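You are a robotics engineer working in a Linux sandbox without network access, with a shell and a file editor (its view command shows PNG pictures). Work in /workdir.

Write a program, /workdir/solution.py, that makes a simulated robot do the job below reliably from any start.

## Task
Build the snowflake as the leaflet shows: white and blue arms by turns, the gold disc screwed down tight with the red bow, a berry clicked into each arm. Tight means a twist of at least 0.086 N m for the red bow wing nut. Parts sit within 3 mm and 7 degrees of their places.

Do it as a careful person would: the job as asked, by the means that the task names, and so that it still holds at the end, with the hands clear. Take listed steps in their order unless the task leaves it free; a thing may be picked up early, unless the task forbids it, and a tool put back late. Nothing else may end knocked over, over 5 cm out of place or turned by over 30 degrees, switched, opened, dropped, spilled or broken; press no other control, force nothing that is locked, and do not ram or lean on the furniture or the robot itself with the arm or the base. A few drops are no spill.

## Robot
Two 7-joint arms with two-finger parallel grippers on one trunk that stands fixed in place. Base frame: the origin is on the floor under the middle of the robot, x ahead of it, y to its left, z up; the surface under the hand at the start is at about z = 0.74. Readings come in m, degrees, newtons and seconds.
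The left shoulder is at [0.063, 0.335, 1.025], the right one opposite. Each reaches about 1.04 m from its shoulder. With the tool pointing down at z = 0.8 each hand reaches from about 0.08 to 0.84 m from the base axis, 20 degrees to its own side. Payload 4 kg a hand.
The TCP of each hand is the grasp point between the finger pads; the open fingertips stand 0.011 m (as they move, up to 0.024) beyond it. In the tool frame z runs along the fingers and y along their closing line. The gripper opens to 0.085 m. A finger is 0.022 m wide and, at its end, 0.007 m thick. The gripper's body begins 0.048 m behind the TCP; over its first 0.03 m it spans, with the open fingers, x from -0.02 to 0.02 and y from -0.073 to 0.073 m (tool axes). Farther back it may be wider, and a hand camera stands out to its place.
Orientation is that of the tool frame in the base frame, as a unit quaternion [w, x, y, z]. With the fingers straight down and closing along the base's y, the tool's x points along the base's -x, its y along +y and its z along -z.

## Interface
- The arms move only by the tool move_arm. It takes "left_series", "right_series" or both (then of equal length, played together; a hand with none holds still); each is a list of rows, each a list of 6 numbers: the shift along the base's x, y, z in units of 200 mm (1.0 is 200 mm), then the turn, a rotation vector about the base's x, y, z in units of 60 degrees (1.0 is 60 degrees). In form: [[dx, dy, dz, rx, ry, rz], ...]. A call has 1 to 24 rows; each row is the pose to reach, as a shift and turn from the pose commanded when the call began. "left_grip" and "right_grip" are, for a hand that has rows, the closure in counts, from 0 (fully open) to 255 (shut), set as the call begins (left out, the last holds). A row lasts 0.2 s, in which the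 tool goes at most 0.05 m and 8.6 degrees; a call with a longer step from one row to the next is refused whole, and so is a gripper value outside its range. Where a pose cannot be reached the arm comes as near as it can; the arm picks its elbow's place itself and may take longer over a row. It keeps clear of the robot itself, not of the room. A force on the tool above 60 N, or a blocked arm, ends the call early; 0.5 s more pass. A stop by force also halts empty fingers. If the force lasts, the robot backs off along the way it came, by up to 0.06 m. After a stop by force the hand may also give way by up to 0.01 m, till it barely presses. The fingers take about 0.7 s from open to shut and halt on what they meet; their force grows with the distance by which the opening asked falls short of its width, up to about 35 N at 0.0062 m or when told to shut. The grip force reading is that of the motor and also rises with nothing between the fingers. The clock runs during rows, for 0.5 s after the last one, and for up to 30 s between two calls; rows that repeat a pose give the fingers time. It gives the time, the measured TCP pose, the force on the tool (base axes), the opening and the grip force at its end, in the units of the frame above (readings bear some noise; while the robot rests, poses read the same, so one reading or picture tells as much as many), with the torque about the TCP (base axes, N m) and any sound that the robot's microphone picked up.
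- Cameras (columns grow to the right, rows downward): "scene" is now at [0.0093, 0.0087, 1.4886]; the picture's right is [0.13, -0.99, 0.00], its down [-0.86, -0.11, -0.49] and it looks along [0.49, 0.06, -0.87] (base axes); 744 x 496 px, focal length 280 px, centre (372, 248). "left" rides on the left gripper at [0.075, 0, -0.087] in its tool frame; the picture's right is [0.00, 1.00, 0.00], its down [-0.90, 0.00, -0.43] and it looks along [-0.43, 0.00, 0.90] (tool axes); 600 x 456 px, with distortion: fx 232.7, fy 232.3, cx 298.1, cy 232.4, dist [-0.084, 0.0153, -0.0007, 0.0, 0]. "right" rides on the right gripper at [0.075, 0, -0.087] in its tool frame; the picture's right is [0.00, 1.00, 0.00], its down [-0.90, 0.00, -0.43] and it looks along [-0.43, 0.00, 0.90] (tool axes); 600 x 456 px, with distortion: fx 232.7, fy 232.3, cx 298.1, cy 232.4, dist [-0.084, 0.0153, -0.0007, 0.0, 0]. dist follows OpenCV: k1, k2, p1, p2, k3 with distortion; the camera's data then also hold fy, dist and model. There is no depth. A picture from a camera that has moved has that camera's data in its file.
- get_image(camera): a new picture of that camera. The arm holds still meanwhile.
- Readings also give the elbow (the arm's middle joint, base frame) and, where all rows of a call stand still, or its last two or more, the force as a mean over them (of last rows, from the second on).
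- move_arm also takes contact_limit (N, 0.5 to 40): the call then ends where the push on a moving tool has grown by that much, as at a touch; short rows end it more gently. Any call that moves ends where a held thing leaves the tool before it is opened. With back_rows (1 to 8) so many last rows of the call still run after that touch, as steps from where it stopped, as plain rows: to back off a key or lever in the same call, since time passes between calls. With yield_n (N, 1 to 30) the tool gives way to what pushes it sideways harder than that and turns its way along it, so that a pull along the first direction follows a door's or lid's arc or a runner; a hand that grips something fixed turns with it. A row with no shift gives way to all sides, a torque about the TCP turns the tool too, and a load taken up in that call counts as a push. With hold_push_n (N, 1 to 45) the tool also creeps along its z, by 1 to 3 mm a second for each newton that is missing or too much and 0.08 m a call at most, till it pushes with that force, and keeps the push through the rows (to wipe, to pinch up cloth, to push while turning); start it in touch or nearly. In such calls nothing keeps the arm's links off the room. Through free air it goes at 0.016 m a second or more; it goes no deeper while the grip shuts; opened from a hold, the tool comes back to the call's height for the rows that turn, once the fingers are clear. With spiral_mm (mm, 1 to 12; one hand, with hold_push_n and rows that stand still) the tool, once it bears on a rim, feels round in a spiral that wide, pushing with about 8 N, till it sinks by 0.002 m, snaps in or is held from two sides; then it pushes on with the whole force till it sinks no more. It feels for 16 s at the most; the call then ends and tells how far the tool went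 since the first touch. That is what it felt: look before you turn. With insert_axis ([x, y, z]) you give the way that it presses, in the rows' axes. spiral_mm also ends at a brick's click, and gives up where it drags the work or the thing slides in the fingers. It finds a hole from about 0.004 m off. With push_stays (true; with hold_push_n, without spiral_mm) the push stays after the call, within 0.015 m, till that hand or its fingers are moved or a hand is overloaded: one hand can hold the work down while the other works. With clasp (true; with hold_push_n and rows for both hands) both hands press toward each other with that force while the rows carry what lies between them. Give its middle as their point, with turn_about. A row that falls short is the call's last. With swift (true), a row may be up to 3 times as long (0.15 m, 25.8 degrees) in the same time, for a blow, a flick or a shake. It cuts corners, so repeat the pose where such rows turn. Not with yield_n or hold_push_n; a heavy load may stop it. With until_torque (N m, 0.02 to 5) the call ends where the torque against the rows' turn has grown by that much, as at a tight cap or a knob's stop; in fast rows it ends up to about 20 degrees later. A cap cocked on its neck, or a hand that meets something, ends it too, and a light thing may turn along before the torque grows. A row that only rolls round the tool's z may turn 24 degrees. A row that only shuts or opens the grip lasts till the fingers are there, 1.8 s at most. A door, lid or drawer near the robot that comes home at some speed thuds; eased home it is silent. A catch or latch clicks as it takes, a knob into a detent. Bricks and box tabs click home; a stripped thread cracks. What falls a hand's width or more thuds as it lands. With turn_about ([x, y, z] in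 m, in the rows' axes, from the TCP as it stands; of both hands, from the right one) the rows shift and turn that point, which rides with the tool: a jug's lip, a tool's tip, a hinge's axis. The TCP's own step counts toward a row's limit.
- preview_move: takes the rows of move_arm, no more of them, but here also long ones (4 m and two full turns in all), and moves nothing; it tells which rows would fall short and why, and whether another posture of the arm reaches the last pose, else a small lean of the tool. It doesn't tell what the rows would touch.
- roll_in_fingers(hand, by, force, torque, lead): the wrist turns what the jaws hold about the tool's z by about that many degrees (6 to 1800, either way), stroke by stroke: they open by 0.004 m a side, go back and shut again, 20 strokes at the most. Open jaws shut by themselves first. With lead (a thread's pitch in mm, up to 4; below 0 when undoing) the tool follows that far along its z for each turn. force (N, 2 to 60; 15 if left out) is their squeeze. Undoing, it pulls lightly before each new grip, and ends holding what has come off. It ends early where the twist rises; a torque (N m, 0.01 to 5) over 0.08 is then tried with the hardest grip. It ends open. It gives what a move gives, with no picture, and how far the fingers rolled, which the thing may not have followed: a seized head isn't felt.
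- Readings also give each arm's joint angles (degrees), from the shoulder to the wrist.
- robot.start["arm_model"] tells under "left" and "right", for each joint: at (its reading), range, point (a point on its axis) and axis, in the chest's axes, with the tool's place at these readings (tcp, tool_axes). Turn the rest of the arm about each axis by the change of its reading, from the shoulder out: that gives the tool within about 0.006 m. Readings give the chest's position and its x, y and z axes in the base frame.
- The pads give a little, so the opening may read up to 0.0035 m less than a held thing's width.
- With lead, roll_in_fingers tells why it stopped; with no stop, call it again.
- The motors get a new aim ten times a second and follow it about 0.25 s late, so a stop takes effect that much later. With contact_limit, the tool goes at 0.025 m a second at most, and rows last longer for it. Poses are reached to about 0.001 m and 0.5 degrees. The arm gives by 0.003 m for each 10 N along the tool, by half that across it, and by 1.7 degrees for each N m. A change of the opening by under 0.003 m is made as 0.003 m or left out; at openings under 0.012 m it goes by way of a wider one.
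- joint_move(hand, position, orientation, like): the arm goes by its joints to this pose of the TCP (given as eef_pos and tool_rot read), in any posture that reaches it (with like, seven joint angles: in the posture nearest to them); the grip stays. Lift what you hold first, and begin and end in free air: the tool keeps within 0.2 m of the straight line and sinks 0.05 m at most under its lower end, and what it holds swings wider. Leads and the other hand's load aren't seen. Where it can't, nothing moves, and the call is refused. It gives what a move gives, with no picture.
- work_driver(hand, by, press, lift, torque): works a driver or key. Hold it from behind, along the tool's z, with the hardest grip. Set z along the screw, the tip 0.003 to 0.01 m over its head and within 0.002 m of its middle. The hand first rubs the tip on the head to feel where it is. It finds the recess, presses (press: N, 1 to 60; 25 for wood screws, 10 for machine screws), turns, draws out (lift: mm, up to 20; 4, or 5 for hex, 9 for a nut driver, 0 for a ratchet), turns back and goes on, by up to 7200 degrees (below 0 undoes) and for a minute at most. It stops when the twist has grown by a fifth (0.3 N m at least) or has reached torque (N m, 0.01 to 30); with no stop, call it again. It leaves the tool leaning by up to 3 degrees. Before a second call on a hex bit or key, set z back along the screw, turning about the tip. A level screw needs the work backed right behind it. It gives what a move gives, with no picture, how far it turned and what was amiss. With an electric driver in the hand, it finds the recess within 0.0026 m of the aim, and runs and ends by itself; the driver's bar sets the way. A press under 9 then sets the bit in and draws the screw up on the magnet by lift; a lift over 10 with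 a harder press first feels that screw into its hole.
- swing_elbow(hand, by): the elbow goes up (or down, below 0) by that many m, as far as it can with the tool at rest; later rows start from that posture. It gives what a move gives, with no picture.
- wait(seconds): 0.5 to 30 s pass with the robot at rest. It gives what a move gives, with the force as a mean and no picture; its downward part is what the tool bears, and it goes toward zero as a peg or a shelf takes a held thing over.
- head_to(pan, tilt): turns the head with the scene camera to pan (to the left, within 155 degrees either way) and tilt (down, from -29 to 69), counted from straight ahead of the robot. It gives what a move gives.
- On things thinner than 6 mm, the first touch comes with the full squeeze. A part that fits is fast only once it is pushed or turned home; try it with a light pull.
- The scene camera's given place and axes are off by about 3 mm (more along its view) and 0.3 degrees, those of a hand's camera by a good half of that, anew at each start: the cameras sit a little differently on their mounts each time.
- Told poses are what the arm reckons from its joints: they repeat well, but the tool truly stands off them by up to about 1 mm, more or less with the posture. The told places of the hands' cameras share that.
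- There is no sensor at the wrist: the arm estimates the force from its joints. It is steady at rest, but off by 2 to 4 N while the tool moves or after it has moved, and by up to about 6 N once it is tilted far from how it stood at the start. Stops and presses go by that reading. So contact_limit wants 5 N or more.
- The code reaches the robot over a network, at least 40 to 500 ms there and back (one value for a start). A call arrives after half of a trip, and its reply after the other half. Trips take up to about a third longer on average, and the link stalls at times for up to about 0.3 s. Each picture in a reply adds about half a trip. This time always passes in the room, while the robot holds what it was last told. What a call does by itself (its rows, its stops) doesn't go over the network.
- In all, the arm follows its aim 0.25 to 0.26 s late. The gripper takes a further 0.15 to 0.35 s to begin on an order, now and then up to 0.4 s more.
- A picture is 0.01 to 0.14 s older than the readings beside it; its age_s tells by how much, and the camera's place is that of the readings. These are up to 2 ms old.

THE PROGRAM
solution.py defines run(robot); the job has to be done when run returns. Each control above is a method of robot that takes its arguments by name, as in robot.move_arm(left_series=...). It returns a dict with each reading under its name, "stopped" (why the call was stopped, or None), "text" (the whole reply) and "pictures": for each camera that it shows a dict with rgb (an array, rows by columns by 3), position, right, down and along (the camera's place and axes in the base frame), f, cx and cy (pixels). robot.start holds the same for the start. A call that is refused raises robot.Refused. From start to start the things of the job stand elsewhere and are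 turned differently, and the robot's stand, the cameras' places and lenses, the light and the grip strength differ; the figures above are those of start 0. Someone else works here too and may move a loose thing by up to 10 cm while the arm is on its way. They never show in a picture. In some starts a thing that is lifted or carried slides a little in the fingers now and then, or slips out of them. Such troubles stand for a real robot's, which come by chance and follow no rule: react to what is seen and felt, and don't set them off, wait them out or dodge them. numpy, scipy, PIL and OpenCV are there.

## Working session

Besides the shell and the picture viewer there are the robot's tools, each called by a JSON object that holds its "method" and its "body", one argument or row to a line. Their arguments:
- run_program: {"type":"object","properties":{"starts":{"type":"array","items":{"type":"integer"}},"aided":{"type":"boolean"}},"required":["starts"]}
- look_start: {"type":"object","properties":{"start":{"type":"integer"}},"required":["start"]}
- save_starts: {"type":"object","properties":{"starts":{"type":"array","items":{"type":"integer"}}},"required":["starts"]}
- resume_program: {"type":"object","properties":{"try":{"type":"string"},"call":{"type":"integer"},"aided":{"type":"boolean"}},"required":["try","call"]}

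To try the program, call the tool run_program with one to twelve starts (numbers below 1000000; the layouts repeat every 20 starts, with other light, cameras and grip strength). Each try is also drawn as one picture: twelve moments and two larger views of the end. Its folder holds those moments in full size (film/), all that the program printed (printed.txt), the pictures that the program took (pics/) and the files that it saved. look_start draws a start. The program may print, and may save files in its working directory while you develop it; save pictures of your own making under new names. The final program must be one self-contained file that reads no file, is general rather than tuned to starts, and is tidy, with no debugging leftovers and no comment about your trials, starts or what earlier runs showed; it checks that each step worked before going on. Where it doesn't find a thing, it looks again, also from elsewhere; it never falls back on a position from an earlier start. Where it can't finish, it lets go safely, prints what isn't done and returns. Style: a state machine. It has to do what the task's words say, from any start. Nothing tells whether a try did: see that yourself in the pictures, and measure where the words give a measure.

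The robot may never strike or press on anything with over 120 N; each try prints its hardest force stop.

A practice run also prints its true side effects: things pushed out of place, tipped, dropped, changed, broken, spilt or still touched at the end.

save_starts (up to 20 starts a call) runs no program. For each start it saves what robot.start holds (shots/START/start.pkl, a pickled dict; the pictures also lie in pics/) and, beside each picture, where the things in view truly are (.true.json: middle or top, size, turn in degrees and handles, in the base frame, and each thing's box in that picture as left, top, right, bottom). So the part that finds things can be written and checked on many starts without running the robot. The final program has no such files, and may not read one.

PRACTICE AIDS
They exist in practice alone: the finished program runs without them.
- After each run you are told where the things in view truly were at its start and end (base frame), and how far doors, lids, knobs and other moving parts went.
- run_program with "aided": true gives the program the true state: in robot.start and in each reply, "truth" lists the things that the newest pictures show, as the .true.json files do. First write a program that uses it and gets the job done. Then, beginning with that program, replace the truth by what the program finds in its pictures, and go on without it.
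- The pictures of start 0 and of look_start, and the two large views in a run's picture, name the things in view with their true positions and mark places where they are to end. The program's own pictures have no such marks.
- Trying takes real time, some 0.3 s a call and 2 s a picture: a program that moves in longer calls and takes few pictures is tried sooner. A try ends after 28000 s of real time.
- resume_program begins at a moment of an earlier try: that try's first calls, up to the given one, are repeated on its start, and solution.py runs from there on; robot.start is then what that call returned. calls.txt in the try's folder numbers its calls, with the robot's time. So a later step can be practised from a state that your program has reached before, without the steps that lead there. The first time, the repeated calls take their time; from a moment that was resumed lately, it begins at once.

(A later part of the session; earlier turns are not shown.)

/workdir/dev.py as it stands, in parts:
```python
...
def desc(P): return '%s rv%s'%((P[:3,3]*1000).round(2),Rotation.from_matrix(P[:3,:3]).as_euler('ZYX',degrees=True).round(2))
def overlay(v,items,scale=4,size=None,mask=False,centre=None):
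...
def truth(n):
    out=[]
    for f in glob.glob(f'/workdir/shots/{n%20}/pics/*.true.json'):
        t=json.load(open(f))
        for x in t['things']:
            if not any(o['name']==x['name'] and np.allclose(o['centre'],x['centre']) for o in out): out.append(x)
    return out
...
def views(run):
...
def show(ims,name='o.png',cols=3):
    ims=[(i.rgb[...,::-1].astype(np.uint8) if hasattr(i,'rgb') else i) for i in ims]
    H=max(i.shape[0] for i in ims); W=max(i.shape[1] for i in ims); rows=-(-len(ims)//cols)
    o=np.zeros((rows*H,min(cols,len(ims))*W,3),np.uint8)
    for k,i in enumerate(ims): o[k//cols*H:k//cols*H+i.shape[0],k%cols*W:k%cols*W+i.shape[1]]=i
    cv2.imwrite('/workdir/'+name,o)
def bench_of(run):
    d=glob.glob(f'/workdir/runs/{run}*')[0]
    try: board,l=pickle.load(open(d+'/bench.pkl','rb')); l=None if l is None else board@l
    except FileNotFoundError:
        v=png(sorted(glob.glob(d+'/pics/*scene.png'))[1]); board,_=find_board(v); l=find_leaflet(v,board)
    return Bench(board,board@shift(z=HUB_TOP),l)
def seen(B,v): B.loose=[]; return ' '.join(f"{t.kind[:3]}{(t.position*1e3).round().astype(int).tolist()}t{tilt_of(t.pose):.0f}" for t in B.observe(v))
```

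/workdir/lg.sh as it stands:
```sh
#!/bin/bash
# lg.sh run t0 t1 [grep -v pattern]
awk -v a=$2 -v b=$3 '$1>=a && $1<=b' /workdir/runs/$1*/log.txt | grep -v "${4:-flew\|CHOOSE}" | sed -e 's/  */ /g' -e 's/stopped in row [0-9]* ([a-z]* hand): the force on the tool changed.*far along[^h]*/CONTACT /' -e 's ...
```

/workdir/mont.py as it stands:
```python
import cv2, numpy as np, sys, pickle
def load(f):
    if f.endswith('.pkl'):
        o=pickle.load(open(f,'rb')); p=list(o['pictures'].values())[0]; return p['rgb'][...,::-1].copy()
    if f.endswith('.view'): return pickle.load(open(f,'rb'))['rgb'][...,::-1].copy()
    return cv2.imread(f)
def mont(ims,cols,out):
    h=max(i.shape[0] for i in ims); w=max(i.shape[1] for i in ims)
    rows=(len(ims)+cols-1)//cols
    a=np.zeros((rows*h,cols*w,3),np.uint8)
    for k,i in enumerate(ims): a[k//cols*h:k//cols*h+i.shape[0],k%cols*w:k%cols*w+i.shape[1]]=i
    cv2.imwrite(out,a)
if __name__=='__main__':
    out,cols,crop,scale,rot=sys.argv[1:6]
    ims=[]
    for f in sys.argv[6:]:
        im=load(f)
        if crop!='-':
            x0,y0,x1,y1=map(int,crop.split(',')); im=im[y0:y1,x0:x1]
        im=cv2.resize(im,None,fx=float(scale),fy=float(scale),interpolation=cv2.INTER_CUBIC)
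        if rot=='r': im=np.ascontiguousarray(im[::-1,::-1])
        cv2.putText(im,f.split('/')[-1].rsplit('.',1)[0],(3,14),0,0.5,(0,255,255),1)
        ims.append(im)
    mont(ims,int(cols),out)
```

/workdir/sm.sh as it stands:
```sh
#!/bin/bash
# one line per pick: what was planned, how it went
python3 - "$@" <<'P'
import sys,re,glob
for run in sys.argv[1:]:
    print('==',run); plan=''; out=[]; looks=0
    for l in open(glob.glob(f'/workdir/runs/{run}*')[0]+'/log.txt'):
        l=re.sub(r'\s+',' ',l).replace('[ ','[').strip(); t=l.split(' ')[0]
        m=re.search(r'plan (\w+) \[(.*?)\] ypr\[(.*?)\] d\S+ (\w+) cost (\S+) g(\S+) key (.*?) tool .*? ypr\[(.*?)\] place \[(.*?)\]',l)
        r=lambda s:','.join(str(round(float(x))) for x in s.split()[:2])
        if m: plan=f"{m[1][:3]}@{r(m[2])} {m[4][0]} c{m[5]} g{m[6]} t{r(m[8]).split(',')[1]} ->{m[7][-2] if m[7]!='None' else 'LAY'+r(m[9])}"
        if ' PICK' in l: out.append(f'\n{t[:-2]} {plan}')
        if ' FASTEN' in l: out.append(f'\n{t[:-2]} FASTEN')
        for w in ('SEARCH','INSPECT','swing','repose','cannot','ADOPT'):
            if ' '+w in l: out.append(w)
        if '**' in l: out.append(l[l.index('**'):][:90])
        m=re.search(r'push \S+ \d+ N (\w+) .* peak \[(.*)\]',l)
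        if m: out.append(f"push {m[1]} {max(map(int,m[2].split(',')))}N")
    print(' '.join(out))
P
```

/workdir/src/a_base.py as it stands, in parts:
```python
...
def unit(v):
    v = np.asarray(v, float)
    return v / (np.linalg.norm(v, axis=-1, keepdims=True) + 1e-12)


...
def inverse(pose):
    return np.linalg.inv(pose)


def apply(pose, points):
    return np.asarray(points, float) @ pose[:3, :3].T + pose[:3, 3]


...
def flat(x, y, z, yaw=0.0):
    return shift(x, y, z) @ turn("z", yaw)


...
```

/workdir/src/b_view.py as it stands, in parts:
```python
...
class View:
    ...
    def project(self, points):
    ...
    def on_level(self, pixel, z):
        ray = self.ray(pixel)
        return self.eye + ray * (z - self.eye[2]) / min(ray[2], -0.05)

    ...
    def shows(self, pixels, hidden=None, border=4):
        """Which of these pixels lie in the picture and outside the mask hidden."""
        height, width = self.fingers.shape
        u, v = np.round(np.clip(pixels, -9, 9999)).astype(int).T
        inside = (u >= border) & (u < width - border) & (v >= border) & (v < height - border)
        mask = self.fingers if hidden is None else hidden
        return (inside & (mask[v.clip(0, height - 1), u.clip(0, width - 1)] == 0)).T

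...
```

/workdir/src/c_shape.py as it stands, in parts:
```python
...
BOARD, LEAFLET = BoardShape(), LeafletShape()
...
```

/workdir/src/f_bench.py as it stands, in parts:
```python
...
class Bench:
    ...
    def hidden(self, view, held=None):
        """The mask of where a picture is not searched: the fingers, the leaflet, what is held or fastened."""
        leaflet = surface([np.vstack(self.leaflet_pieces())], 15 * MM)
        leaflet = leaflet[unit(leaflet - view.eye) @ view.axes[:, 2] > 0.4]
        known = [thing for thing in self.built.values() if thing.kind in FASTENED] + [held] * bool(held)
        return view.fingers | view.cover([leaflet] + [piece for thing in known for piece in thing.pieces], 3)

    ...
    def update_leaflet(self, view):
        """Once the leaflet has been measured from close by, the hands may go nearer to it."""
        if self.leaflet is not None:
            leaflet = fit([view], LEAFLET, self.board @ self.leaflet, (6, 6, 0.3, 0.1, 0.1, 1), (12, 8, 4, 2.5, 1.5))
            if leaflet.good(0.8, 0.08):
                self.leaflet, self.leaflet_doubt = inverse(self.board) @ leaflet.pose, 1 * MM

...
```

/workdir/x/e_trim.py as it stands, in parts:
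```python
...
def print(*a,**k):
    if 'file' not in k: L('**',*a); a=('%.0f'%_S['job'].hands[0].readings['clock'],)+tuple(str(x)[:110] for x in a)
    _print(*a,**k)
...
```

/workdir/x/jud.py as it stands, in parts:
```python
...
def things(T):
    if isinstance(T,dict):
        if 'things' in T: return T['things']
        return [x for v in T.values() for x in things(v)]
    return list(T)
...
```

```bash
cd /workdir && python3 x/jud.py 039; ./sm.sh 039_start150 039_start140 | cut -c1-220
```

```text
140 hub [-1.  0.] -2.0 y [ 1.5  0.6  0.4 -0.5  0.1  0.9] yaw [2. 1. 1. 1. 0. 1.] max arm 1.7 berry 2.0 | abs arm 3.3 berry 3.3
141 hub [1. 0.] -1.0 y [-0.8  1.1  2.3  0.3 -1.2 -1.3] yaw [-1.  1.  2.  0. -1. -1.] max arm 2.3 berry 1.9 | abs arm 2.0 berry 2.1
142 hub [0. 0.] 1.0 y [-1.3 -0.6 -0.7 -0.3 -1.4 -1.9] yaw [-1.  0. -1.  0.  0. -1.] max arm 2.1 berry 1.8 | abs arm 1.1 berry 1.4
144 hub [1. 0.] -1.0 y [ 2.2  2.4  0.9  1.3 -0.3 -0.8] yaw [2. 2. 1. 2. 0. 0.] max arm 2.5 berry 2.7 | abs arm 1.4 berry 2.0
145 hub [0. 1.] 0.0 y [ 1.  -1.  -0.7  0.   0.3  0.2] yaw [ 2. -1.  0. -1.  0.  0.] max arm 1.1 berry 1.7 | abs arm 2.0 berry 2.2
146 hub [1. 0.] -2.0 y [ 0.5  2.3  1.3  1.5  0.3 -1.4] yaw [ 1.  2.  1.  1.  0. -1.] max arm 2.4 berry 2.9 | abs arm 3.3 berry 3.1
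147 hub [-1. -1.] 0.0 y [ 0.   0.3 -0.8 -1.  -1.   0.2] yaw [-1.  0.  0. -1. -2. -1.] max arm 1.6 berry 1.9 | abs arm 2.0 berry 2.6
148 hub [1. 0.] 0.0 y [-1.   1.2 -0.3 -1.  -1.  -0.8] yaw [ 0.  2. -1. -1.  0. -1.] max arm 1.6 berry 2.1 | abs arm 1.8 berry 2.1
149 hub [ 0. -1.] -1.0 y [ 1.3  0.2 -0.8 -0.7 -0.3 -0.3] yaw [2. 0. 0. 0. 0. 0.] max arm 1.6 berry 1.4 | abs arm 2.1 berry 2.6
150 hub [ 1. -1.] -1.0 y [ 1.2  1.1 -0.8 -0.7 -1.2  0.6] yaw [ 0.  0.  0.  0. -1.  1.] max arm 1.7 berry 1.6 | abs arm 3.1 berry 3.4
151 hub [0. 0.] 0.0 y [-1.  -0.2 -1.2  0.  -0.5 -0.8] yaw [-1.  0. -1. -1.  0. -1.] max arm 1.6 berry 1.3 | abs arm 1.6 berry 1.3
152 hub [0. 0.] 1.0 y [-0.3  0.8 -0.6 -0.3  0.4 -1.6] yaw [-1.  1. -1. -1.  1. -1.] max arm 1.6 berry 2.4 | abs arm 2.1 berry 2.4
[-0.1 -0.   0.1] [0.7 1.  1. ]
== 039_start150
SEARCH 
103 whi@407,115 r c0.3 g0.0 t0 ->2 
141 whi@343,-288 r c3.4 g0.0 t0 ->0 
193 blu@371,-168 r c3.4 g0.0 t0 ->LAY338,115 
249 whi@320,276 l c2.9 g1.9 t14 ->4 
290 blu@485,-329 r c0.4 g0.0 t0 ->3 
322 blu@450,183 r c1.3 g1.0 t0 ->1 
369 ber@508,-114 r c1.0 g0.0 t0 ->LAY478,115 
402 blu@338,114 r c1.4 g0.0 t0 ->5 
434 dis@529,-239 r c0.2 g0.0 t0 ->0 
465 bow@539,-422 r c1.3 g1.0 t-4 ->0 ** pick: the right hand fell short: stopped in row 4 (right hand): the held thing left the 
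493 bow@539,-421 r c0.3 g0.0 t6 ->0 
533 FASTEN 
749 ber@528,125 r c0.2 g0.0 t0 ->0 push True 12N SEARCH 
804 ber@472,114 r c1.3 g0.0 t-55 ->1 push False 12N ADOPT 
838 FASTEN push True 8N 
879 ber@574,258 l c0.9 g0.0 t0 ->LAY440,115 SEARCH 
938 ber@440,113 r c1.2 g0.0 t-55 ->2 push True 9N 
984 ber@565,338 l c0.8 g0.0 t0 ->LAY473,220 SEARCH swing 
1219 ber@473,221 r c1.2 g0.0 t-55 ->3 push False 12N ADOPT 
1255 FASTEN push True 10N 
1292 ber@617,242 l c0.8 g0.0 t0 ->LAY473,255 
1327 ber@474,257 l c3.2 g0.0 t-55 ->4 push False 8N ADOPT 
1363 FASTEN push True 6N INSPECT ** Not done: 1 x berry not built in.
== 039_start140

101 whi@357,-234 l c0.7 g0.0 t0 ->2 
151 whi@357,165 r c2.5 g1.0 t0 ->0 
189 blu@346,-113 r c2.0 g0.0 t0 ->LAY324,166 
235 whi@362,388 l c4.2 g2.2 t0 ->4 
283 blu@323,166 r c0.4 g0.0 t0 ->3 
322 blu@357,235 r c2.1 g1.8 t1 ->1 ** approach: there is no way to take the berry 
466 ber@421,-80 r c1.0 g0.0 t0 ->LAY429,166 
503 blu@319,-329 r c6.0 g1.0 t0 ->5 
537 dis@480,-189 r c0.2 g0.0 t0 ->0 
572 bow@502,-263 r c0.3 g0.0 t0 ->0 
615 FASTEN 
859 ber@478,175 r c0.2 g0.0 t0 ->0 push True 10N swing 
905 ber@430,167 r c1.3 g0.0 t-55 ->1 ** place: the berry's stem does not find the hole push False 18N ADOPT 
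961 FASTEN ** fasten: the berry is not to be seen in its place ADOPT 
974 FASTEN ** fasten: the berry is not to be seen in its place 
993 ber@342,-65 r c0.2 g0.0 t0 ->1 push True 7N swing 
1034 ber@489,-44 r c1.0 g0.0 t0 ->LAY429,166 swing 
1081 ber@430,166 r c3.3 g0.0 t-55 ->2 ** place: the berry's stem does not find the hole ** place: the berry's stem does not find the hole push False 11N ADOPT 
1143 FASTEN push True 9N 
1185 ber@583,318 l c1.5 g0.0 t0 ->LAY429,201 
1220 ber@458,378 l c20.0 g3.0 t0 ->LAY394,166 
1270 ber@430,203 r c1.3 g0.0 t-55 ->3 push False 15N ADOPT 
1305 FASTEN push True 6N 
1338 ber@394,167 r c2.2 g0.0 t-55 ->4 push False 14N ADOPT 
1375 FASTEN push True 11N 
1416 ber@514,266 l c19.2 g3.0 t0 ->LAY429,166 
1456 ber@430,166 l c1.4 g0.0 t0 ->LAY428,-164 swing 
1496 ber@428,-165 l c1.2 g0.0 t-55 ->5 push True 12N swing INSPECT ** The snowflake is built.
```

View /workdir/runs/039_start150/film.png

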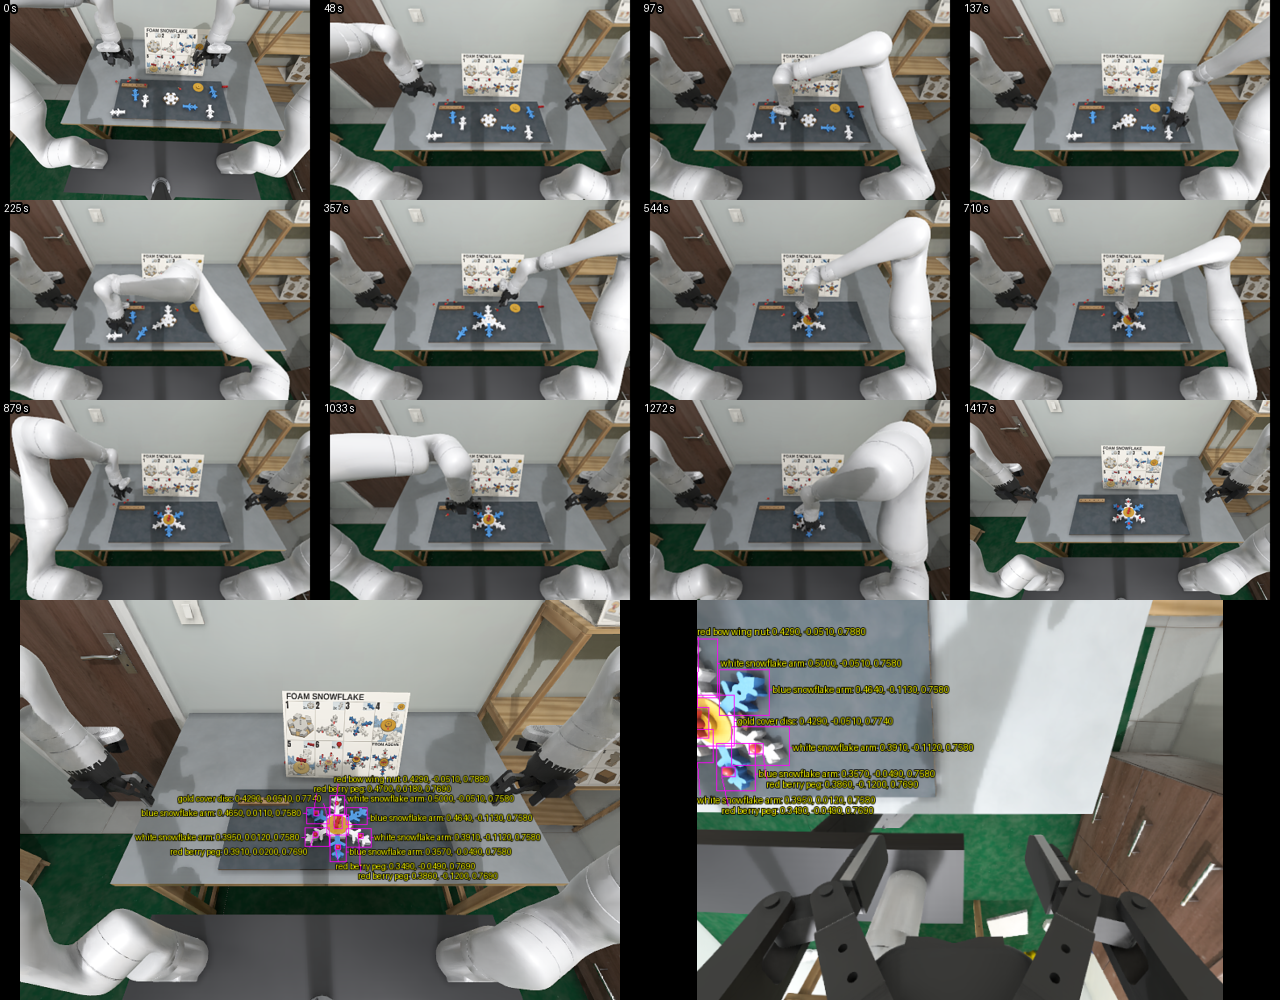

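```bash
cd /workdir && cat > x/track.py <<'EOF'
import glob,pickle,sys,numpy as np
sys.path.insert(0,'/workdir/x')
from jud import things
d=glob.glob(f'/workdir/runs/{sys.argv[1]}*')[0]; name=sys.argv[2]
TS=pickle.load(open(d+'/truths.pkl','rb')); seen={}
for n,v,t in TS:
    for x in things(t):
        if name in x['name']:
            k=tuple(int(round(c*1e3/3)*3) for c in x['centre']); seen.setdefault(k,[]).append((v,x['tilt'],x['yaw']))
for k,v in seen.items():
    if len(v)>=int(sys.argv[3]): print(k,'views',v[0][0],'..',v[-1][0],len(v),'tilt',v[0][1],'yaw',v[0][2])
EOF
python3 x/track.py 039_start150 berry 1 | head -70; W=170 ./lg.sh 039_start150 60 105 | head -40
```

```text
(561, 333, 747) views 0 .. 150 152 tilt 73 yaw -176.0
(606, 249, 747) views 0 .. 132 80 tilt 72 yaw 69.0
(564, 246, 756) views 0 .. 98 100 tilt 90 yaw -60.0
(579, 183, 756) views 0 .. 98 100 tilt 90 yaw -93.0
(513, -111, 756) views 0 .. 62 64 tilt 90 yaw 46.0
(528, 126, 765) views 0 .. 111 71 tilt 0 yaw -90.0
(513, -111, 807) views 63 .. 63 1 tilt 90 yaw -42.0
(474, 120, 780) views 64 .. 64 1 tilt 70 yaw 115.0
(471, 120, 756) views 65 .. 122 58 tilt 73 yaw -168.0
(579, 252, 756) views 99 .. 107 9 tilt 90 yaw 30.0
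(720, 135, 747) views 99 .. 221 123 tilt 93 yaw -10.0
(579, 255, 756) views 108 .. 131 24 tilt 90 yaw 30.0
(528, 126, 816) views 112 .. 112 1 tilt 2 yaw -90.0
(510, -51, 792) views 113 .. 113 1 tilt 2 yaw -89.0
(510, -51, 783) views 114 .. 114 1 tilt 2 yaw -89.0
(510, -51, 768) views 115 .. 221 85 tilt 1 yaw -89.0
(471, 120, 807) views 123 .. 123 1 tilt 73 yaw -168.0
(468, 18, 795) views 124 .. 124 1 tilt 1 yaw -36.0
(471, 18, 783) views 125 .. 125 1 tilt 1 yaw -36.0
(471, 18, 771) views 126 .. 127 2 tilt 0 yaw -36.0
(471, 18, 768) views 128 .. 221 94 tilt 1 yaw -36.0
(576, 252, 759) views 132 .. 132 1 tilt 90 yaw 30.0
(618, 246, 747) views 133 .. 203 61 tilt 72 yaw 7.0
(576, 252, 810) views 133 .. 133 1 tilt 90 yaw 30.0
(444, 111, 783) views 134 .. 134 1 tilt 71 yaw 55.0
(444, 111, 756) views 135 .. 142 8 tilt 73 yaw 55.0
(444, 111, 804) views 143 .. 143 1 tilt 73 yaw 55.0
(387, 21, 795) views 144 .. 144 1 tilt 0 yaw 15.0
(390, 21, 783) views 145 .. 146 2 tilt 0 yaw 15.0
(390, 21, 768) views 147 .. 221 75 tilt 0 yaw 16.0
(561, 336, 747) views 151 .. 151 1 tilt 73 yaw -157.0
(561, 336, 798) views 152 .. 152 1 tilt 73 yaw -157.0
(471, 225, 780) views 153 .. 153 1 tilt 70 yaw 104.0
(471, 225, 756) views 154 .. 191 38 tilt 73 yaw 80.0
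(471, 225, 807) views 192 .. 192 1 tilt 72 yaw 81.0
(345, -51, 795) views 193 .. 193 1 tilt 2 yaw -74.0
(348, -51, 783) views 194 .. 196 2 tilt 2 yaw -73.0
(348, -48, 786) views 195 .. 195 1 tilt 2 yaw -73.0
(348, -48, 774) views 197 .. 198 2 tilt 0 yaw -74.0
(348, -48, 768) views 199 .. 221 23 tilt 1 yaw -74.0
(618, 246, 798) views 204 .. 204 1 tilt 72 yaw 6.0
(471, 261, 783) views 205 .. 205 1 tilt 71 yaw 19.0
(471, 261, 756) views 206 .. 210 5 tilt 73 yaw 18.0
(471, 261, 804) views 211 .. 211 1 tilt 72 yaw 19.0
(387, -120, 795) views 212 .. 212 1 tilt 2 yaw 46.0
(387, -117, 783) views 213 .. 214 2 tilt 2 yaw 46.0
(387, -120, 771) views 215 .. 216 2 tilt 1 yaw 46.0
(387, -120, 768) views 217 .. 221 3 tilt 1 yaw 46.0
 65.2 look 7 call 34 right [426.6 -49.6 830.1] ypr[117.6 -0.3 -180. ] gap 0.0853
 71.5 look 8 call 37 right [337. -170.4 1018.6] ypr[-0.1 -10. -179.7] gap 0.0853
 71.5 saw whi[343, -287, 767]t0 whi[406, 115, 767]t0 whi[322, 276, 767]t0 blu[371, -167, 767]t0 blu[484, -327, 767]t0 blu[451, 185, 767]t0 dis[528, -239, 749]t1 ber[603, 
 77.4 look 9 call 40 right [427. -380.9 1019. ] ypr[-0. -10. -179.7] gap 0.0853
 77.4 saw whi[371, -168, 767]t0 whi[485, -329, 767]t0 whi[343, -288, 767]t0 whi[406, 115, 767]t0 dis[529, -240, 749]t1 bow[540, -423, 740]t0 ber[507, -113, 757]t89 missin
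 77.4 SEARCH call 40 cpu 16
 82.9 look 10 call 43 right [336.9 -170.1 1018.6] ypr[-0.1 -10. -179.7] gap 0.0853
 82.9 saw whi[343, -287, 767]t0 whi[406, 115, 767]t0 whi[322, 276, 767]t0 blu[371, -168, 767]t0 blu[484, -328, 767]t0 blu[451, 185, 767]t0 dis[528, -239, 749]t1 ber[603, 
 88.5 look 11 call 46 right [426.9 -380.2 1018.6] ypr[-0. -10. -179.7] gap 0.0853
 88.5 saw whi[371, -168, 767]t0 whi[343, -288, 767]t0 whi[406, 115, 767]t0 blu[485, -329, 767]t0 dis[529, -240, 749]t0 bow[539, -421, 746]t13 ber[507, -114, 757]t89 missi
 88.5 plan white [406.1 114.6 767.1] ypr[-0.1 0. 0.3] d0.45 right cost 2.3 g0.0 key ('arm', 2) tool [406.1 114.6 773.1] ypr[179.9 -0. 179.7] place [392.5 10.8 767. ] ypr[
 88.5 APPROACH call 46 cpu 20
 98.8 look 12 call 50 right [405.8 114.5 822.9] ypr[179.7 -0. 179.8] gap 0.0573
 98.8 saw whi[407, 115, 767]t0 whi[322, 275, 767]t0 missing []
 103.5 look 13 call 53 right [406.2 114.4 823.1] ypr[125. -0.1 -179.9] gap 0.0573
 103.5 revised white [406.9 115.3 766.7] ypr[0. -0.4 -0.1] t0 m 0.97 [0.97 0.97]
 103.5 plan white [406.9 115.3 766.7] ypr[0. -0.4 -0.1] d0.16 right cost 0.3 g0.0 key ('arm', 2) tool [406.8 115.3 772.7] ypr[-180. 0.4 -179.9] place [392.5 10.8 767. ] y
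 103.5 PICK call 53 cpu 21
```

```bash
cd /workdir && grep -n "look 9[0-9] \|look 10[0-9] " runs/039_start150/log.txt | cut -c1-140; W=190 ./lg.sh 039_start150 640 745 "CHOOSE" | head -60; python3 - <<'EOF'
import pickle
b,l=pickle.load(open('/workdir/runs/039_start150/bench.pkl','rb')); print((b@l).round(3))
EOF
```

```text
375: 505.5   look 90 call 315 right [ 538.  -427.5  820.7] ypr[-160.8    5.9  166.2] gap 0.042
379: 517.0   look 91 call 319 right [427.1 -49.7 828. ] ypr[ 157.9   -0.1 -179. ] gap 0.042
382: 518.5   look 92 call 321 right [425.3 -49.9 818.6] ypr[ 157.8   -0.2 -179. ] gap 0.042
385: 520.0   look 93 call 323 right [426.3 -50.  817.8] ypr[ 157.8   -0.2 -179. ] gap 0.042
390: 533.4   look 94 call 330 right [425.8 -51.2 831.8] ypr[ -52.4   -0.1 -179.1] gap 0.0532
396: 540.1   look 95 call 333 right [426.6 -51.1 833.4] ypr[ 97.7  -0.3 180. ] gap 0.0532
401: 555.3   look 96 call 346 right [425.9 -51.  807.5] ypr[ -52.     0.3 -179.6] gap 0.0532
406: 571.6   look 97 call 358 right [426.6 -50.4 807.7] ypr[ -51.9    0.  -179.9] gap 0.0532
411: 588.8   look 98 call 371 right [426.7 -51.1 807.2] ypr[ -51.3    0.1 -179.7] gap 0.0532
416: 606.2   look 99 call 384 right [426.2 -51.4 806.5] ypr[ -51.2    0.2 -179.6] gap 0.0532
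421: 622.6   look 100 call 396 right [425.8 -51.3 807.2] ypr[ -51.    -0.  -179.6] gap 0.0532
426: 638.7   look 101 call 408 right [425.7 -50.4 807.2] ypr[ -50.9    0.  -179.6] gap 0.0532
431: 654.6   look 102 call 420 right [426.8 -50.4 807.5] ypr[ -50.6   -0.  -179.7] gap 0.0532
436: 671.0   look 103 call 432 right [425.6 -50.5 807.2] ypr[ -50.4    0.2 -179.8] gap 0.0532
441: 686.8   look 104 call 444 right [426.7 -51.1 807.5] ypr[ -51.1   -0.1 -179.6] gap 0.0532
446: 705.0   look 105 call 458 right [426.6 -50.5 808.1] ypr[ -50.8   -0.  -179.9] gap 0.0532
451: 724.2   look 106 call 472 right [425.6 -51.3 807.9] ypr[ -50.8    0.2 -179.9] gap 0.0532
456: 738.3   look 107 call 482 right [427.1 -51.4 807.4] ypr[  40.1    0.1 -179.5] gap 0.0532
463: 744.3   look 108 call 486 right [525.8 124.8 839.7] ypr[  40.1    0.1 -179.5] gap 0.0232
466: 749.0   look 109 call 489 right [525.6 125.1 839.3] ypr[ -14.9    0.3 -179.6] gap 0.0232
 645.9 grip 39.0 -> 42.0 17.9
 654.6 grip 53.0 -> 53.2 0.0
 654.6 look 102 call 420 right [426.8 -50.4 807.5] ypr[-50.6 -0. -179.7] gap 0.0532
 654.6 seat ('bow', 0) [427.9 -51.5 781. ] ypr[0. 0. 0.] m 0.76 seen 0.52
 654.6 sight ('bow', 0) [-0. 0.3 1.6] ypr[39.4 0.3 0.3] m 0.76 seen 1.00
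 662.0 grip 39.0 -> 42.0 17.2
 671.0 grip 53.0 -> 53.2 0.0
 671.0 look 103 call 432 right [425.6 -50.5 807.2] ypr[-50.4 0.2 -179.8] gap 0.0532
 671.0 seat ('bow', 0) [427. -51.1 781. ] ypr[0. 0. 0.] m 0.77 seen 0.53
 671.0 sight ('bow', 0) [-0.3 0.2 1.5] ypr[38.9 -0.5 0.2] m 0.79 seen 1.00
 678.1 grip 39.0 -> 42.0 17.5
 686.8 grip 53.0 -> 53.2 0.0
 686.8 look 104 call 444 right [426.7 -51.1 807.5] ypr[-51.1 -0.1 -179.6] gap 0.0532
 686.8 seat ('bow', 0) [428.9 -52. 781. ] ypr[0. 0. 0.] m 0.75 seen 0.52
 686.8 sight ('bow', 0) [-0.4 0.1 0.9] ypr[38.9 -0.5 -0. ] m 0.81 seen 1.00
 696.3 grip 39.0 -> 42.0 18.0
 705.0 grip 53.0 -> 53.2 0.0
 705.0 look 105 call 458 right [426.6 -50.5 808.1] ypr[-50.8 -0. -179.9] gap 0.0532
 705.0 seat ('bow', 0) [427.1 -51.2 781. ] ypr[0. 0. 0.] m 0.75 seen 0.56
 705.0 sight ('bow', 0) [0. 0.2 0.3] ypr[39. 0.1 0.3] m 0.75 seen 1.00
 715.4 grip 39.0 -> 42.0 17.5
 724.2 grip 53.0 -> 53.2 0.1
 724.2 look 106 call 472 right [425.6 -51.3 807.9] ypr[-50.8 0.2 -179.9] gap 0.0532
 724.2 seat ('bow', 0) [428.1 -51.3 781. ] ypr[0. 0. 0.] m 0.69 seen 0.55
 724.2 sight ('bow', 0) [-0.2 0.2 -0.3] ypr[39.9 0.6 0.4] m 0.81 seen 1.00
 732.6 grip 39.0 -> 42.0 17.8
 738.3 grip 53.0 -> 53.2 0.0
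 738.3 look 107 call 482 right [427.1 -51.4 807.4] ypr[40.1 0.1 -179.5] gap 0.0532
 738.3 seat ('bow', 0) [428.4 -50. 781. ] ypr[0. 0. 0.] m 0.65 seen 0.55
 738.3 sight ('bow', 0) [-0.1 0. -1.1] ypr[164.2 0.3 0.5] m 0.87 seen 1.00
 740.4 plan berry [526.3 125.8 770.5] ypr[-0. 0. -0.] d0.17 right cost 0.6 g0.0 key ('berry', 0) tool [526.3 125.8 790. ] ypr[40. 0. 180.] place [508.9 -49.9 774.5] ypr[0. 0. 0.]
 740.4 APPROACH call 483 cpu 64
 744.3 flew right [526.1 125.4 839.9] ypr[40.1 0.3 -179.8] [38. 59. -16. 51. 15. 72. -11.]
 744.3 look 108 call 486 right [525.8 124.8 839.7] ypr[40.1 0.1 -179.5] gap 0.0232
 744.3 saw ber[602, 242, 748]t90 ber[574, 258, 757]t90 ber[528, 125, 770]t0 missing ['berry']
[[ 1.     0.019 -0.     0.737]
 [-0.019  1.     0.    -0.076]
 [ 0.    -0.     1.     0.74 ]
 [ 0.     0.     0.     1.   ]]
```

```bash
cd /workdir && cat > x/q1.py <<'EOF'
import sys; sys.path.insert(0,'/workdir')
from dev import *
run='039_start150'; B=bench_of(run); V=views(run); p=np.array([.720,.135,.747])
res=[]
for i in range(99,len(V)):
    v=V[i]; d=np.linalg.norm(v.eye-p); u=v.project(p)
    if v.shows(u[None])[0] and unit(p-v.eye)@v.axes[:,2]>.4: res.append((d,i,u))
res.sort(key=lambda r:r[0]); ims=[]
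for d,i,u in res[:6]:
    v=V[i]; print(i,round(d,3),u,desc(v.tool), B.hidden(v)[int(u[1]),int(u[0])], unit(p-v.eye)[2])
    im=v.rgb[...,::-1].astype(np.uint8).copy(); cv2.circle(im,tuple(u.astype(int).tolist()),22,(0,255,0),1); ims.append(im)
show(ims)
EOF
./py x/q1.py
```

```text
201 0.232 [474.4771 248.1595] [617.29 238.3  818.11] rv[  50.68   -0.15 -179.68] 1 -0.68431468257228
130 0.254 [ 51.1335 164.8485] [571.26 260.65 827.36] rv[-114.78   -0.11 -179.86] 1 -0.6625855475811568
169 0.258 [224.738   36.5984] [562.19 130.04 900.4 ] rv[ -21.5     0.29 -179.68] 1 -0.9308731696301994
171 0.307 [496.8299  11.181 ] [559.63 310.78 899.73] rv[  -2.48    0.1  -179.73] 1 -0.7816835412063525
185 0.308 [99.1263  7.0456] [560.54 312.05 900.15] rv[ -92.55    0.41 -179.77] 1 -0.7797122536339781
183 0.312 [178.8287 246.8885] [563.19 131.82 900.41] rv[-111.79    0.38 -179.73] 1 -0.7695727161030436
```

View /workdir/o.png

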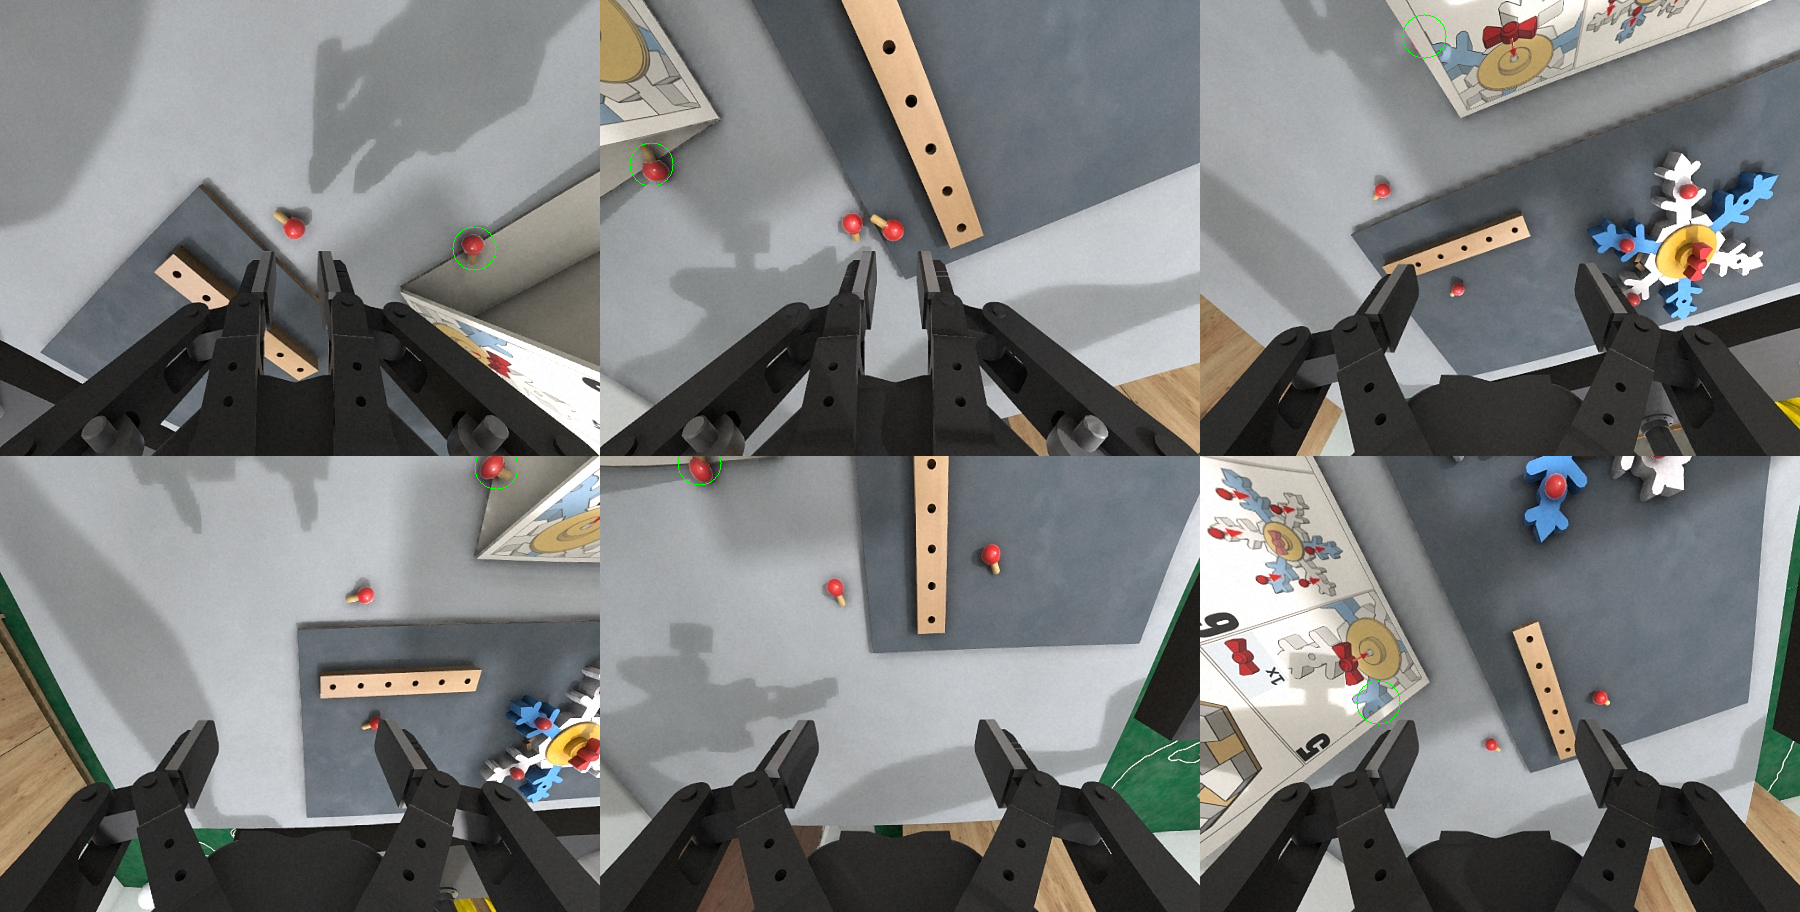

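```bash
cd /workdir && cat > x/moves.py <<'EOF'
import glob,pickle,sys,numpy as np
sys.path.insert(0,'/workdir/x')
from jud import things
for pat in sys.argv[1:]:
  for d in sorted(glob.glob(f'/workdir/runs/{pat}*')):
    TS=pickle.load(open(d+'/truths.pkl','rb')); VS=pickle.load(open(d+'/views.pkl','rb')); known=[]; out=[]
    T0=things(pickle.load(open(d+'/truth.pkl','rb'))[0])
    known=[(x['name'],np.array(x['centre'])) for x in T0]
    for n,v,t in TS:
        for x in things(t):
            c=np.array(x['centre'])
            if 'leaflet' in x['name'] or 'board' in x['name']: continue
            if any(k==x['name'] and np.hypot(*(c-p)[:2])<.008 for k,p in known): continue
            near=min([np.hypot(*(c-VS[i]['tool'][:3,3])[:2]) for i in range(max(0,v-1),min(len(VS),v+1))]+[9])
            known.append((x['name'],c))
            if near>.035: out.append(f"v{v} {x['name'].split()[1][:5]} {(c*1e3).round().astype(int).tolist()}")
    print(d[-12:],'; '.join(out))
EOF
python3 x/moves.py 036 039; cat x/mk_trim.py; cat > x/q2.py <<'EOF'
import sys; sys.path.insert(0,'/workdir')
from dev import *
run='039_start150'; B=bench_of(run); V=views(run)
ims=[]
for i,c in ((201,(490,270)),(130,(70,130))):
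    v=V[i]; b=bench_of(run); b.update_leaflet(v); print(desc(b.board@b.leaflet),b.leaflet_doubt)
    ims.append(overlay(v,[(LEAFLET,b.board@b.leaflet)],4,220,centre=c))
show(ims)
EOF
./py x/q2.py
```

```text
036_start120 
036_start121 v77 berry [655, 157, 757]; v77 berry [718, 211, 757]; v77 berry [716, 99, 757]
036_start123 v89 berry [295, 232, 757]; v89 berry [523, 187, 757]; v89 berry [519, 151, 757]
036_start124 v77 berry [284, 194, 757]; v77 berry [448, 194, 757]
036_start125 v140 berry [517, 299, 757]; v140 berry [506, 272, 757]; v147 berry [562, 316, 747]
036_start126 v83 berry [387, 268, 748]; v83 berry [543, 99, 757]; v84 berry [372, 326, 748]
036_start130 v86 berry [577, 253, 757]; v86 berry [564, 185, 757]; v122 berry [617, 247, 747]
036_start134 v47 snowf [300, -490, 749]
036_start135 v88 berry [506, 242, 757]; v88 berry [607, 158, 757]; v88 berry [549, 102, 757]
036_start137 v61 cover [459, -166, 756]
036_start138 v72 berry [549, 182, 757]; v72 berry [679, 140, 747]
036_start143 v69 bow [536, -441, 747]; v80 berry [295, 232, 757]; v80 berry [522, 188, 757]; v80 berry [519, 151, 757]
039_start140 v104 berry [515, 271, 757]; v104 berry [490, -51, 757]
039_start141 v38 snowf [531, -341, 758]
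039_start142 v74 berry [594, 263, 757]
039_start144 v83 berry [270, 169, 757]; v83 berry [447, 194, 757]
039_start145 v96 berry [516, 299, 757]; v96 berry [505, 273, 757]
039_start146 v17 snowf [549, -407, 758]; v95 berry [408, 182, 757]
039_start147 v76 berry [387, 134, 757]; v76 berry [612, 211, 757]; v76 berry [606, 175, 757]
039_start148 v88 berry [432, 260, 757]; v88 berry [657, 219, 757]; v88 berry [662, 148, 757]
039_start149 v83 berry [253, 126, 757]; v83 berry [466, -52, 757]; v83 berry [422, 247, 757]; v93 berry [516, 256, 757]
039_start150 v99 berry [578, 253, 757]; v99 berry [719, 134, 748]; v133 berry [617, 247, 747]
039_start151 v27 snowf [441, 67, 758]
039_start152 
import sys; sys.path.insert(0,'/workdir')
from dev import *
run=sys.argv[1]; V=views(run); B=bench_of(run); me={}
for i in range(len(V)-1,0,-1):
    d=pickle.load(open(glob.glob(f'/workdir/runs/{run}*')[0]+'/views.pkl','rb'))[i] if len(me)<2 else None
    if d is None: break
    if d['name'] not in me:
        v=V[i]; p=json.load(open(v.file[:-4]+'.json')); me[v.name]=(v.tool[:3,:3].T@(np.array(p['position'])-v.eye)).tolist()
open('/workdir/x/e_trim.py','w').write(open('/workdir/x/dbg.py').read()+f'''
def run(robot):
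    st=dict(robot.start); st['pictures']={{n:robot.get_image(camera=n)['pictures'][n] for n in ('left','right')}}
    R=Counting(robot); R.start=st
    j=Job(R); _S['job']=j
    for h in j.hands: h.mount_error=np.array({me}[h.name])
    board=np.array({B.board.tolist()}); b=Bench(board,board@shift(z=HUB_TOP),board@np.array({B.leaflet.tolist()}))
    j.bench=j.pilot.bench=b; j.skills=Skills(b,j.pilot); j.calibrated=True
    for k in range(6): b.built['arm',k]=Thing(['white','blue'][k%2],b.slot(k))
    for kind in ('disc','bow','berry'):
        for key,p in b.homes(kind).items(): b.built[key]=Thing(kind,p,fast=True)
    try:
        exec(BODY)
    except Exception: _print(traceback.format_exc()[-900:])
    pickle.dump(_S['views'],open('views.pkl','wb')); pickle.dump(_S.get('truths'),open('truths.pkl','wb'))
BODY={open(sys.argv[2]).read()!r}
''')
print(me)
[739.45 -74.69 740.11] rv[-1.47 -0.02 -0.01] 0.001
[740.18 -77.76 740.12] rv[-1.45 -0.02 -0.  ] 0.001
```

View /workdir/o.png

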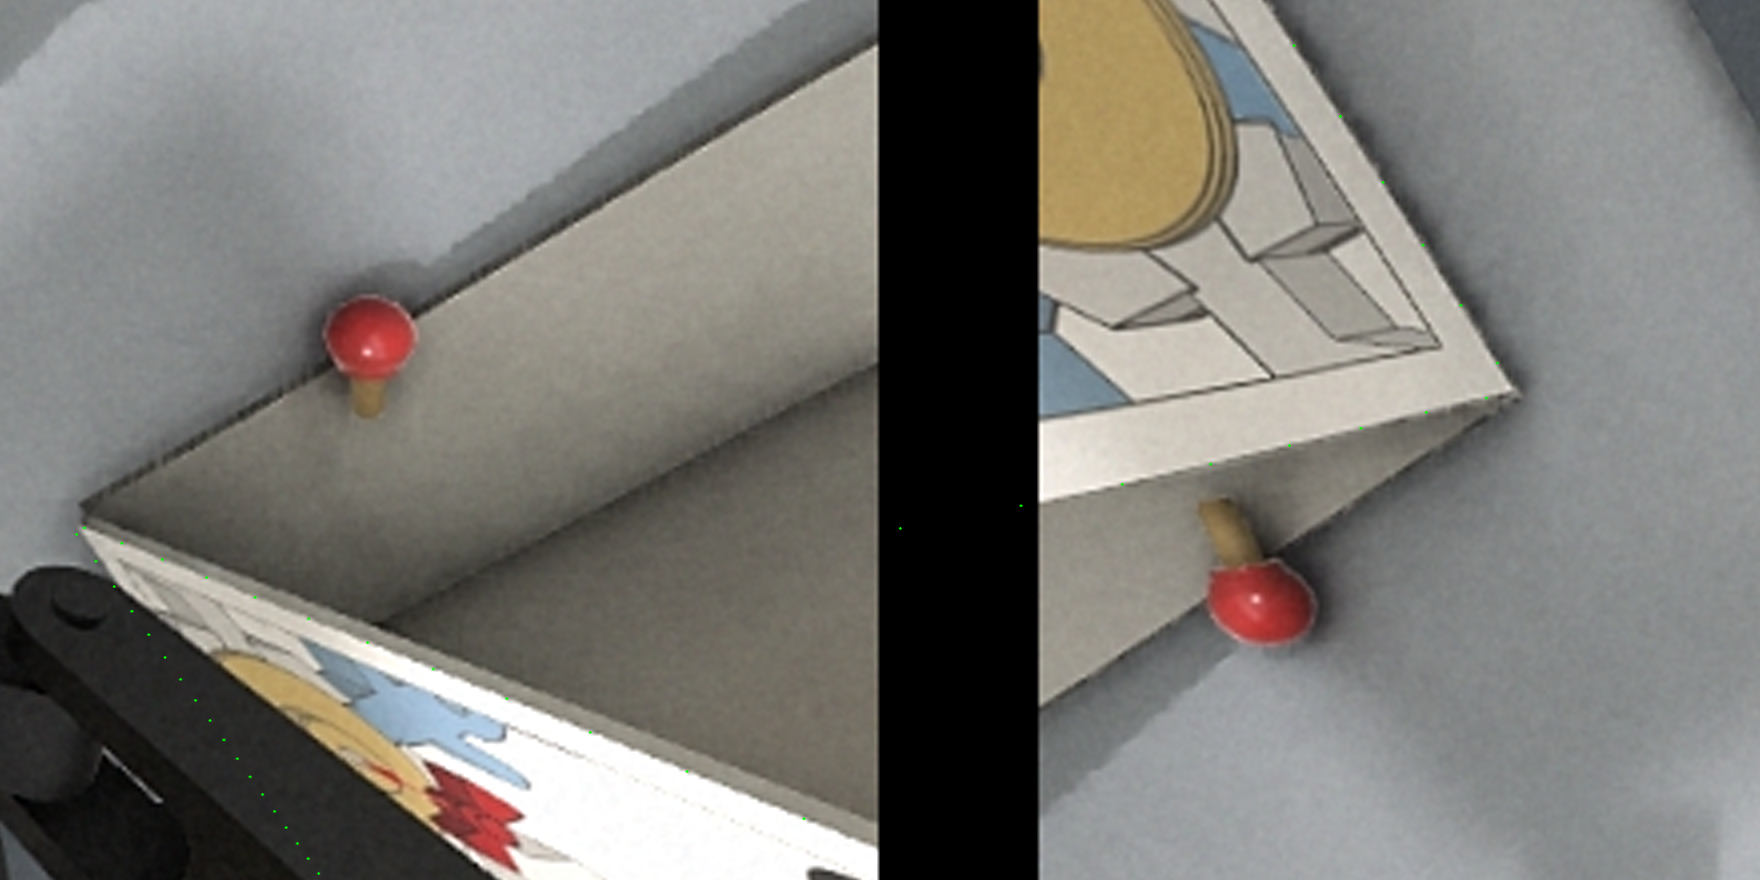

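```bash
cd /workdir && for a in "036_start121 77" "036_start123 89" "036_start138 72" "039_start140 104" "039_start142 74" "039_start146 95" "039_start149 83" "036_start125 140"; do set -- $a; echo $a $(grep "look $(($2-1)) \|look $2 " runs/$1/log.txt | awk '{print $1}'); done; python3 x/track.py 036_start138 berry 3 | head -12;  cat > x/q3.py <<'EOF'
import sys; sys.path.insert(0,'/workdir')
from dev import *
run='039_start150'; B=bench_of(run); V=views(run)
ims=[]
for i in (200,201,202,130,131):
    v=V[i]; b=bench_of(run); b.update_leaflet(v); print(i,desc(v.tool),desc(b.board@b.leaflet),b.leaflet_doubt)
v=V[201]; L=flat(.7395,-.0755,.74,-1.45)
def inleaf(v,px,z): return (apply(inverse(L),v.on_level(np.array(px,float),z))*1e3).round(1)
o=np.array([490,270])-110
for name,px in (('edge bottom',(560,225)),('edge top',(563,232)),('corner',(80,503)),('crease',(400,617)),('crease2',(870,365))):
    print(name,[inleaf(v,o+np.array(px)/4,z) for z in (.74,.743)])
show([V[i] for i in (200,201,202)])
EOF
./py x/q3.py
```

```text
036_start121 77 368.2 380.4
036_start123 89 510.9 527.3
036_start138 72 325.5 337.6
039_start140 104 677.6 694.7
039_start142 74 518.5 538.0
039_start146 95 672.0 674.4
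039_start149 83 400.2 413.2
036_start125 140 760.2 772.3
(612, 342, 747) views 0 .. 106 108 tilt 73 yaw -140.0
(579, 246, 765) views 0 .. 89 55 tilt 0 yaw -90.0
(666, 207, 747) views 0 .. 118 109 tilt 73 yaw -83.0
(534, 177, 756) views 0 .. 71 73 tilt 90 yaw 115.0
(579, 156, 765) views 0 .. 97 81 tilt 0 yaw -90.0
(630, 174, 756) views 0 .. 71 73 tilt 90 yaw -87.0
(549, 183, 756) views 72 .. 135 64 tilt 90 yaw 25.0
(678, 141, 747) views 72 .. 271 200 tilt 72 yaw 61.0
(561, -51, 768) views 93 .. 119 19 tilt 0 yaw -92.0
(519, 18, 768) views 103 .. 271 156 tilt 0 yaw -89.0
(441, 21, 768) views 114 .. 271 158 tilt 1 yaw 124.0
(528, 225, 756) views 121 .. 124 4 tilt 73 yaw 45.0
200 [617.72 237.76 817.82] rv[ 105.52   -0.07 -179.95] [737.15 -75.78 740.11] rv[-1.12 -0.02 -0.01] 0.015
201 [617.29 238.3  818.11] rv[  50.68   -0.15 -179.68] [739.45 -74.69 740.11] rv[-1.47 -0.02 -0.01] 0.001
202 [617.47 237.89 767.34] rv[ 104.85   -0.05 -179.95] [737.15 -75.78 740.11] rv[-1.12 -0.02 -0.01] 0.015
130 [571.26 260.65 827.36] rv[-114.78   -0.11 -179.86] [740.18 -77.76 740.12] rv[-1.45 -0.02 -0.  ] 0.001
131 [570.12 260.37 776.82] rv[ -59.88   -0.21 -179.99] [737.15 -75.78 740.11] rv[-1.12 -0.02 -0.01] 0.015
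edge bottom [array([ 20.2, 207.4,   0. ]), array([ 18.3, 210.3,   3. ])]
edge top [array([ 20.3, 205.4,   0. ]), array([ 18.4, 208.3,   3. ])]
corner [array([-92.1, 208.4,   0. ]), array([-92. , 211.3,   3. ])]
crease [array([-42.7, 121. ,   0. ]), array([-43.4, 125.4,   3. ])]
crease2 [array([ 73.6, 122.9,   0. ]), array([ 70.8, 127.4,   3. ])]
```

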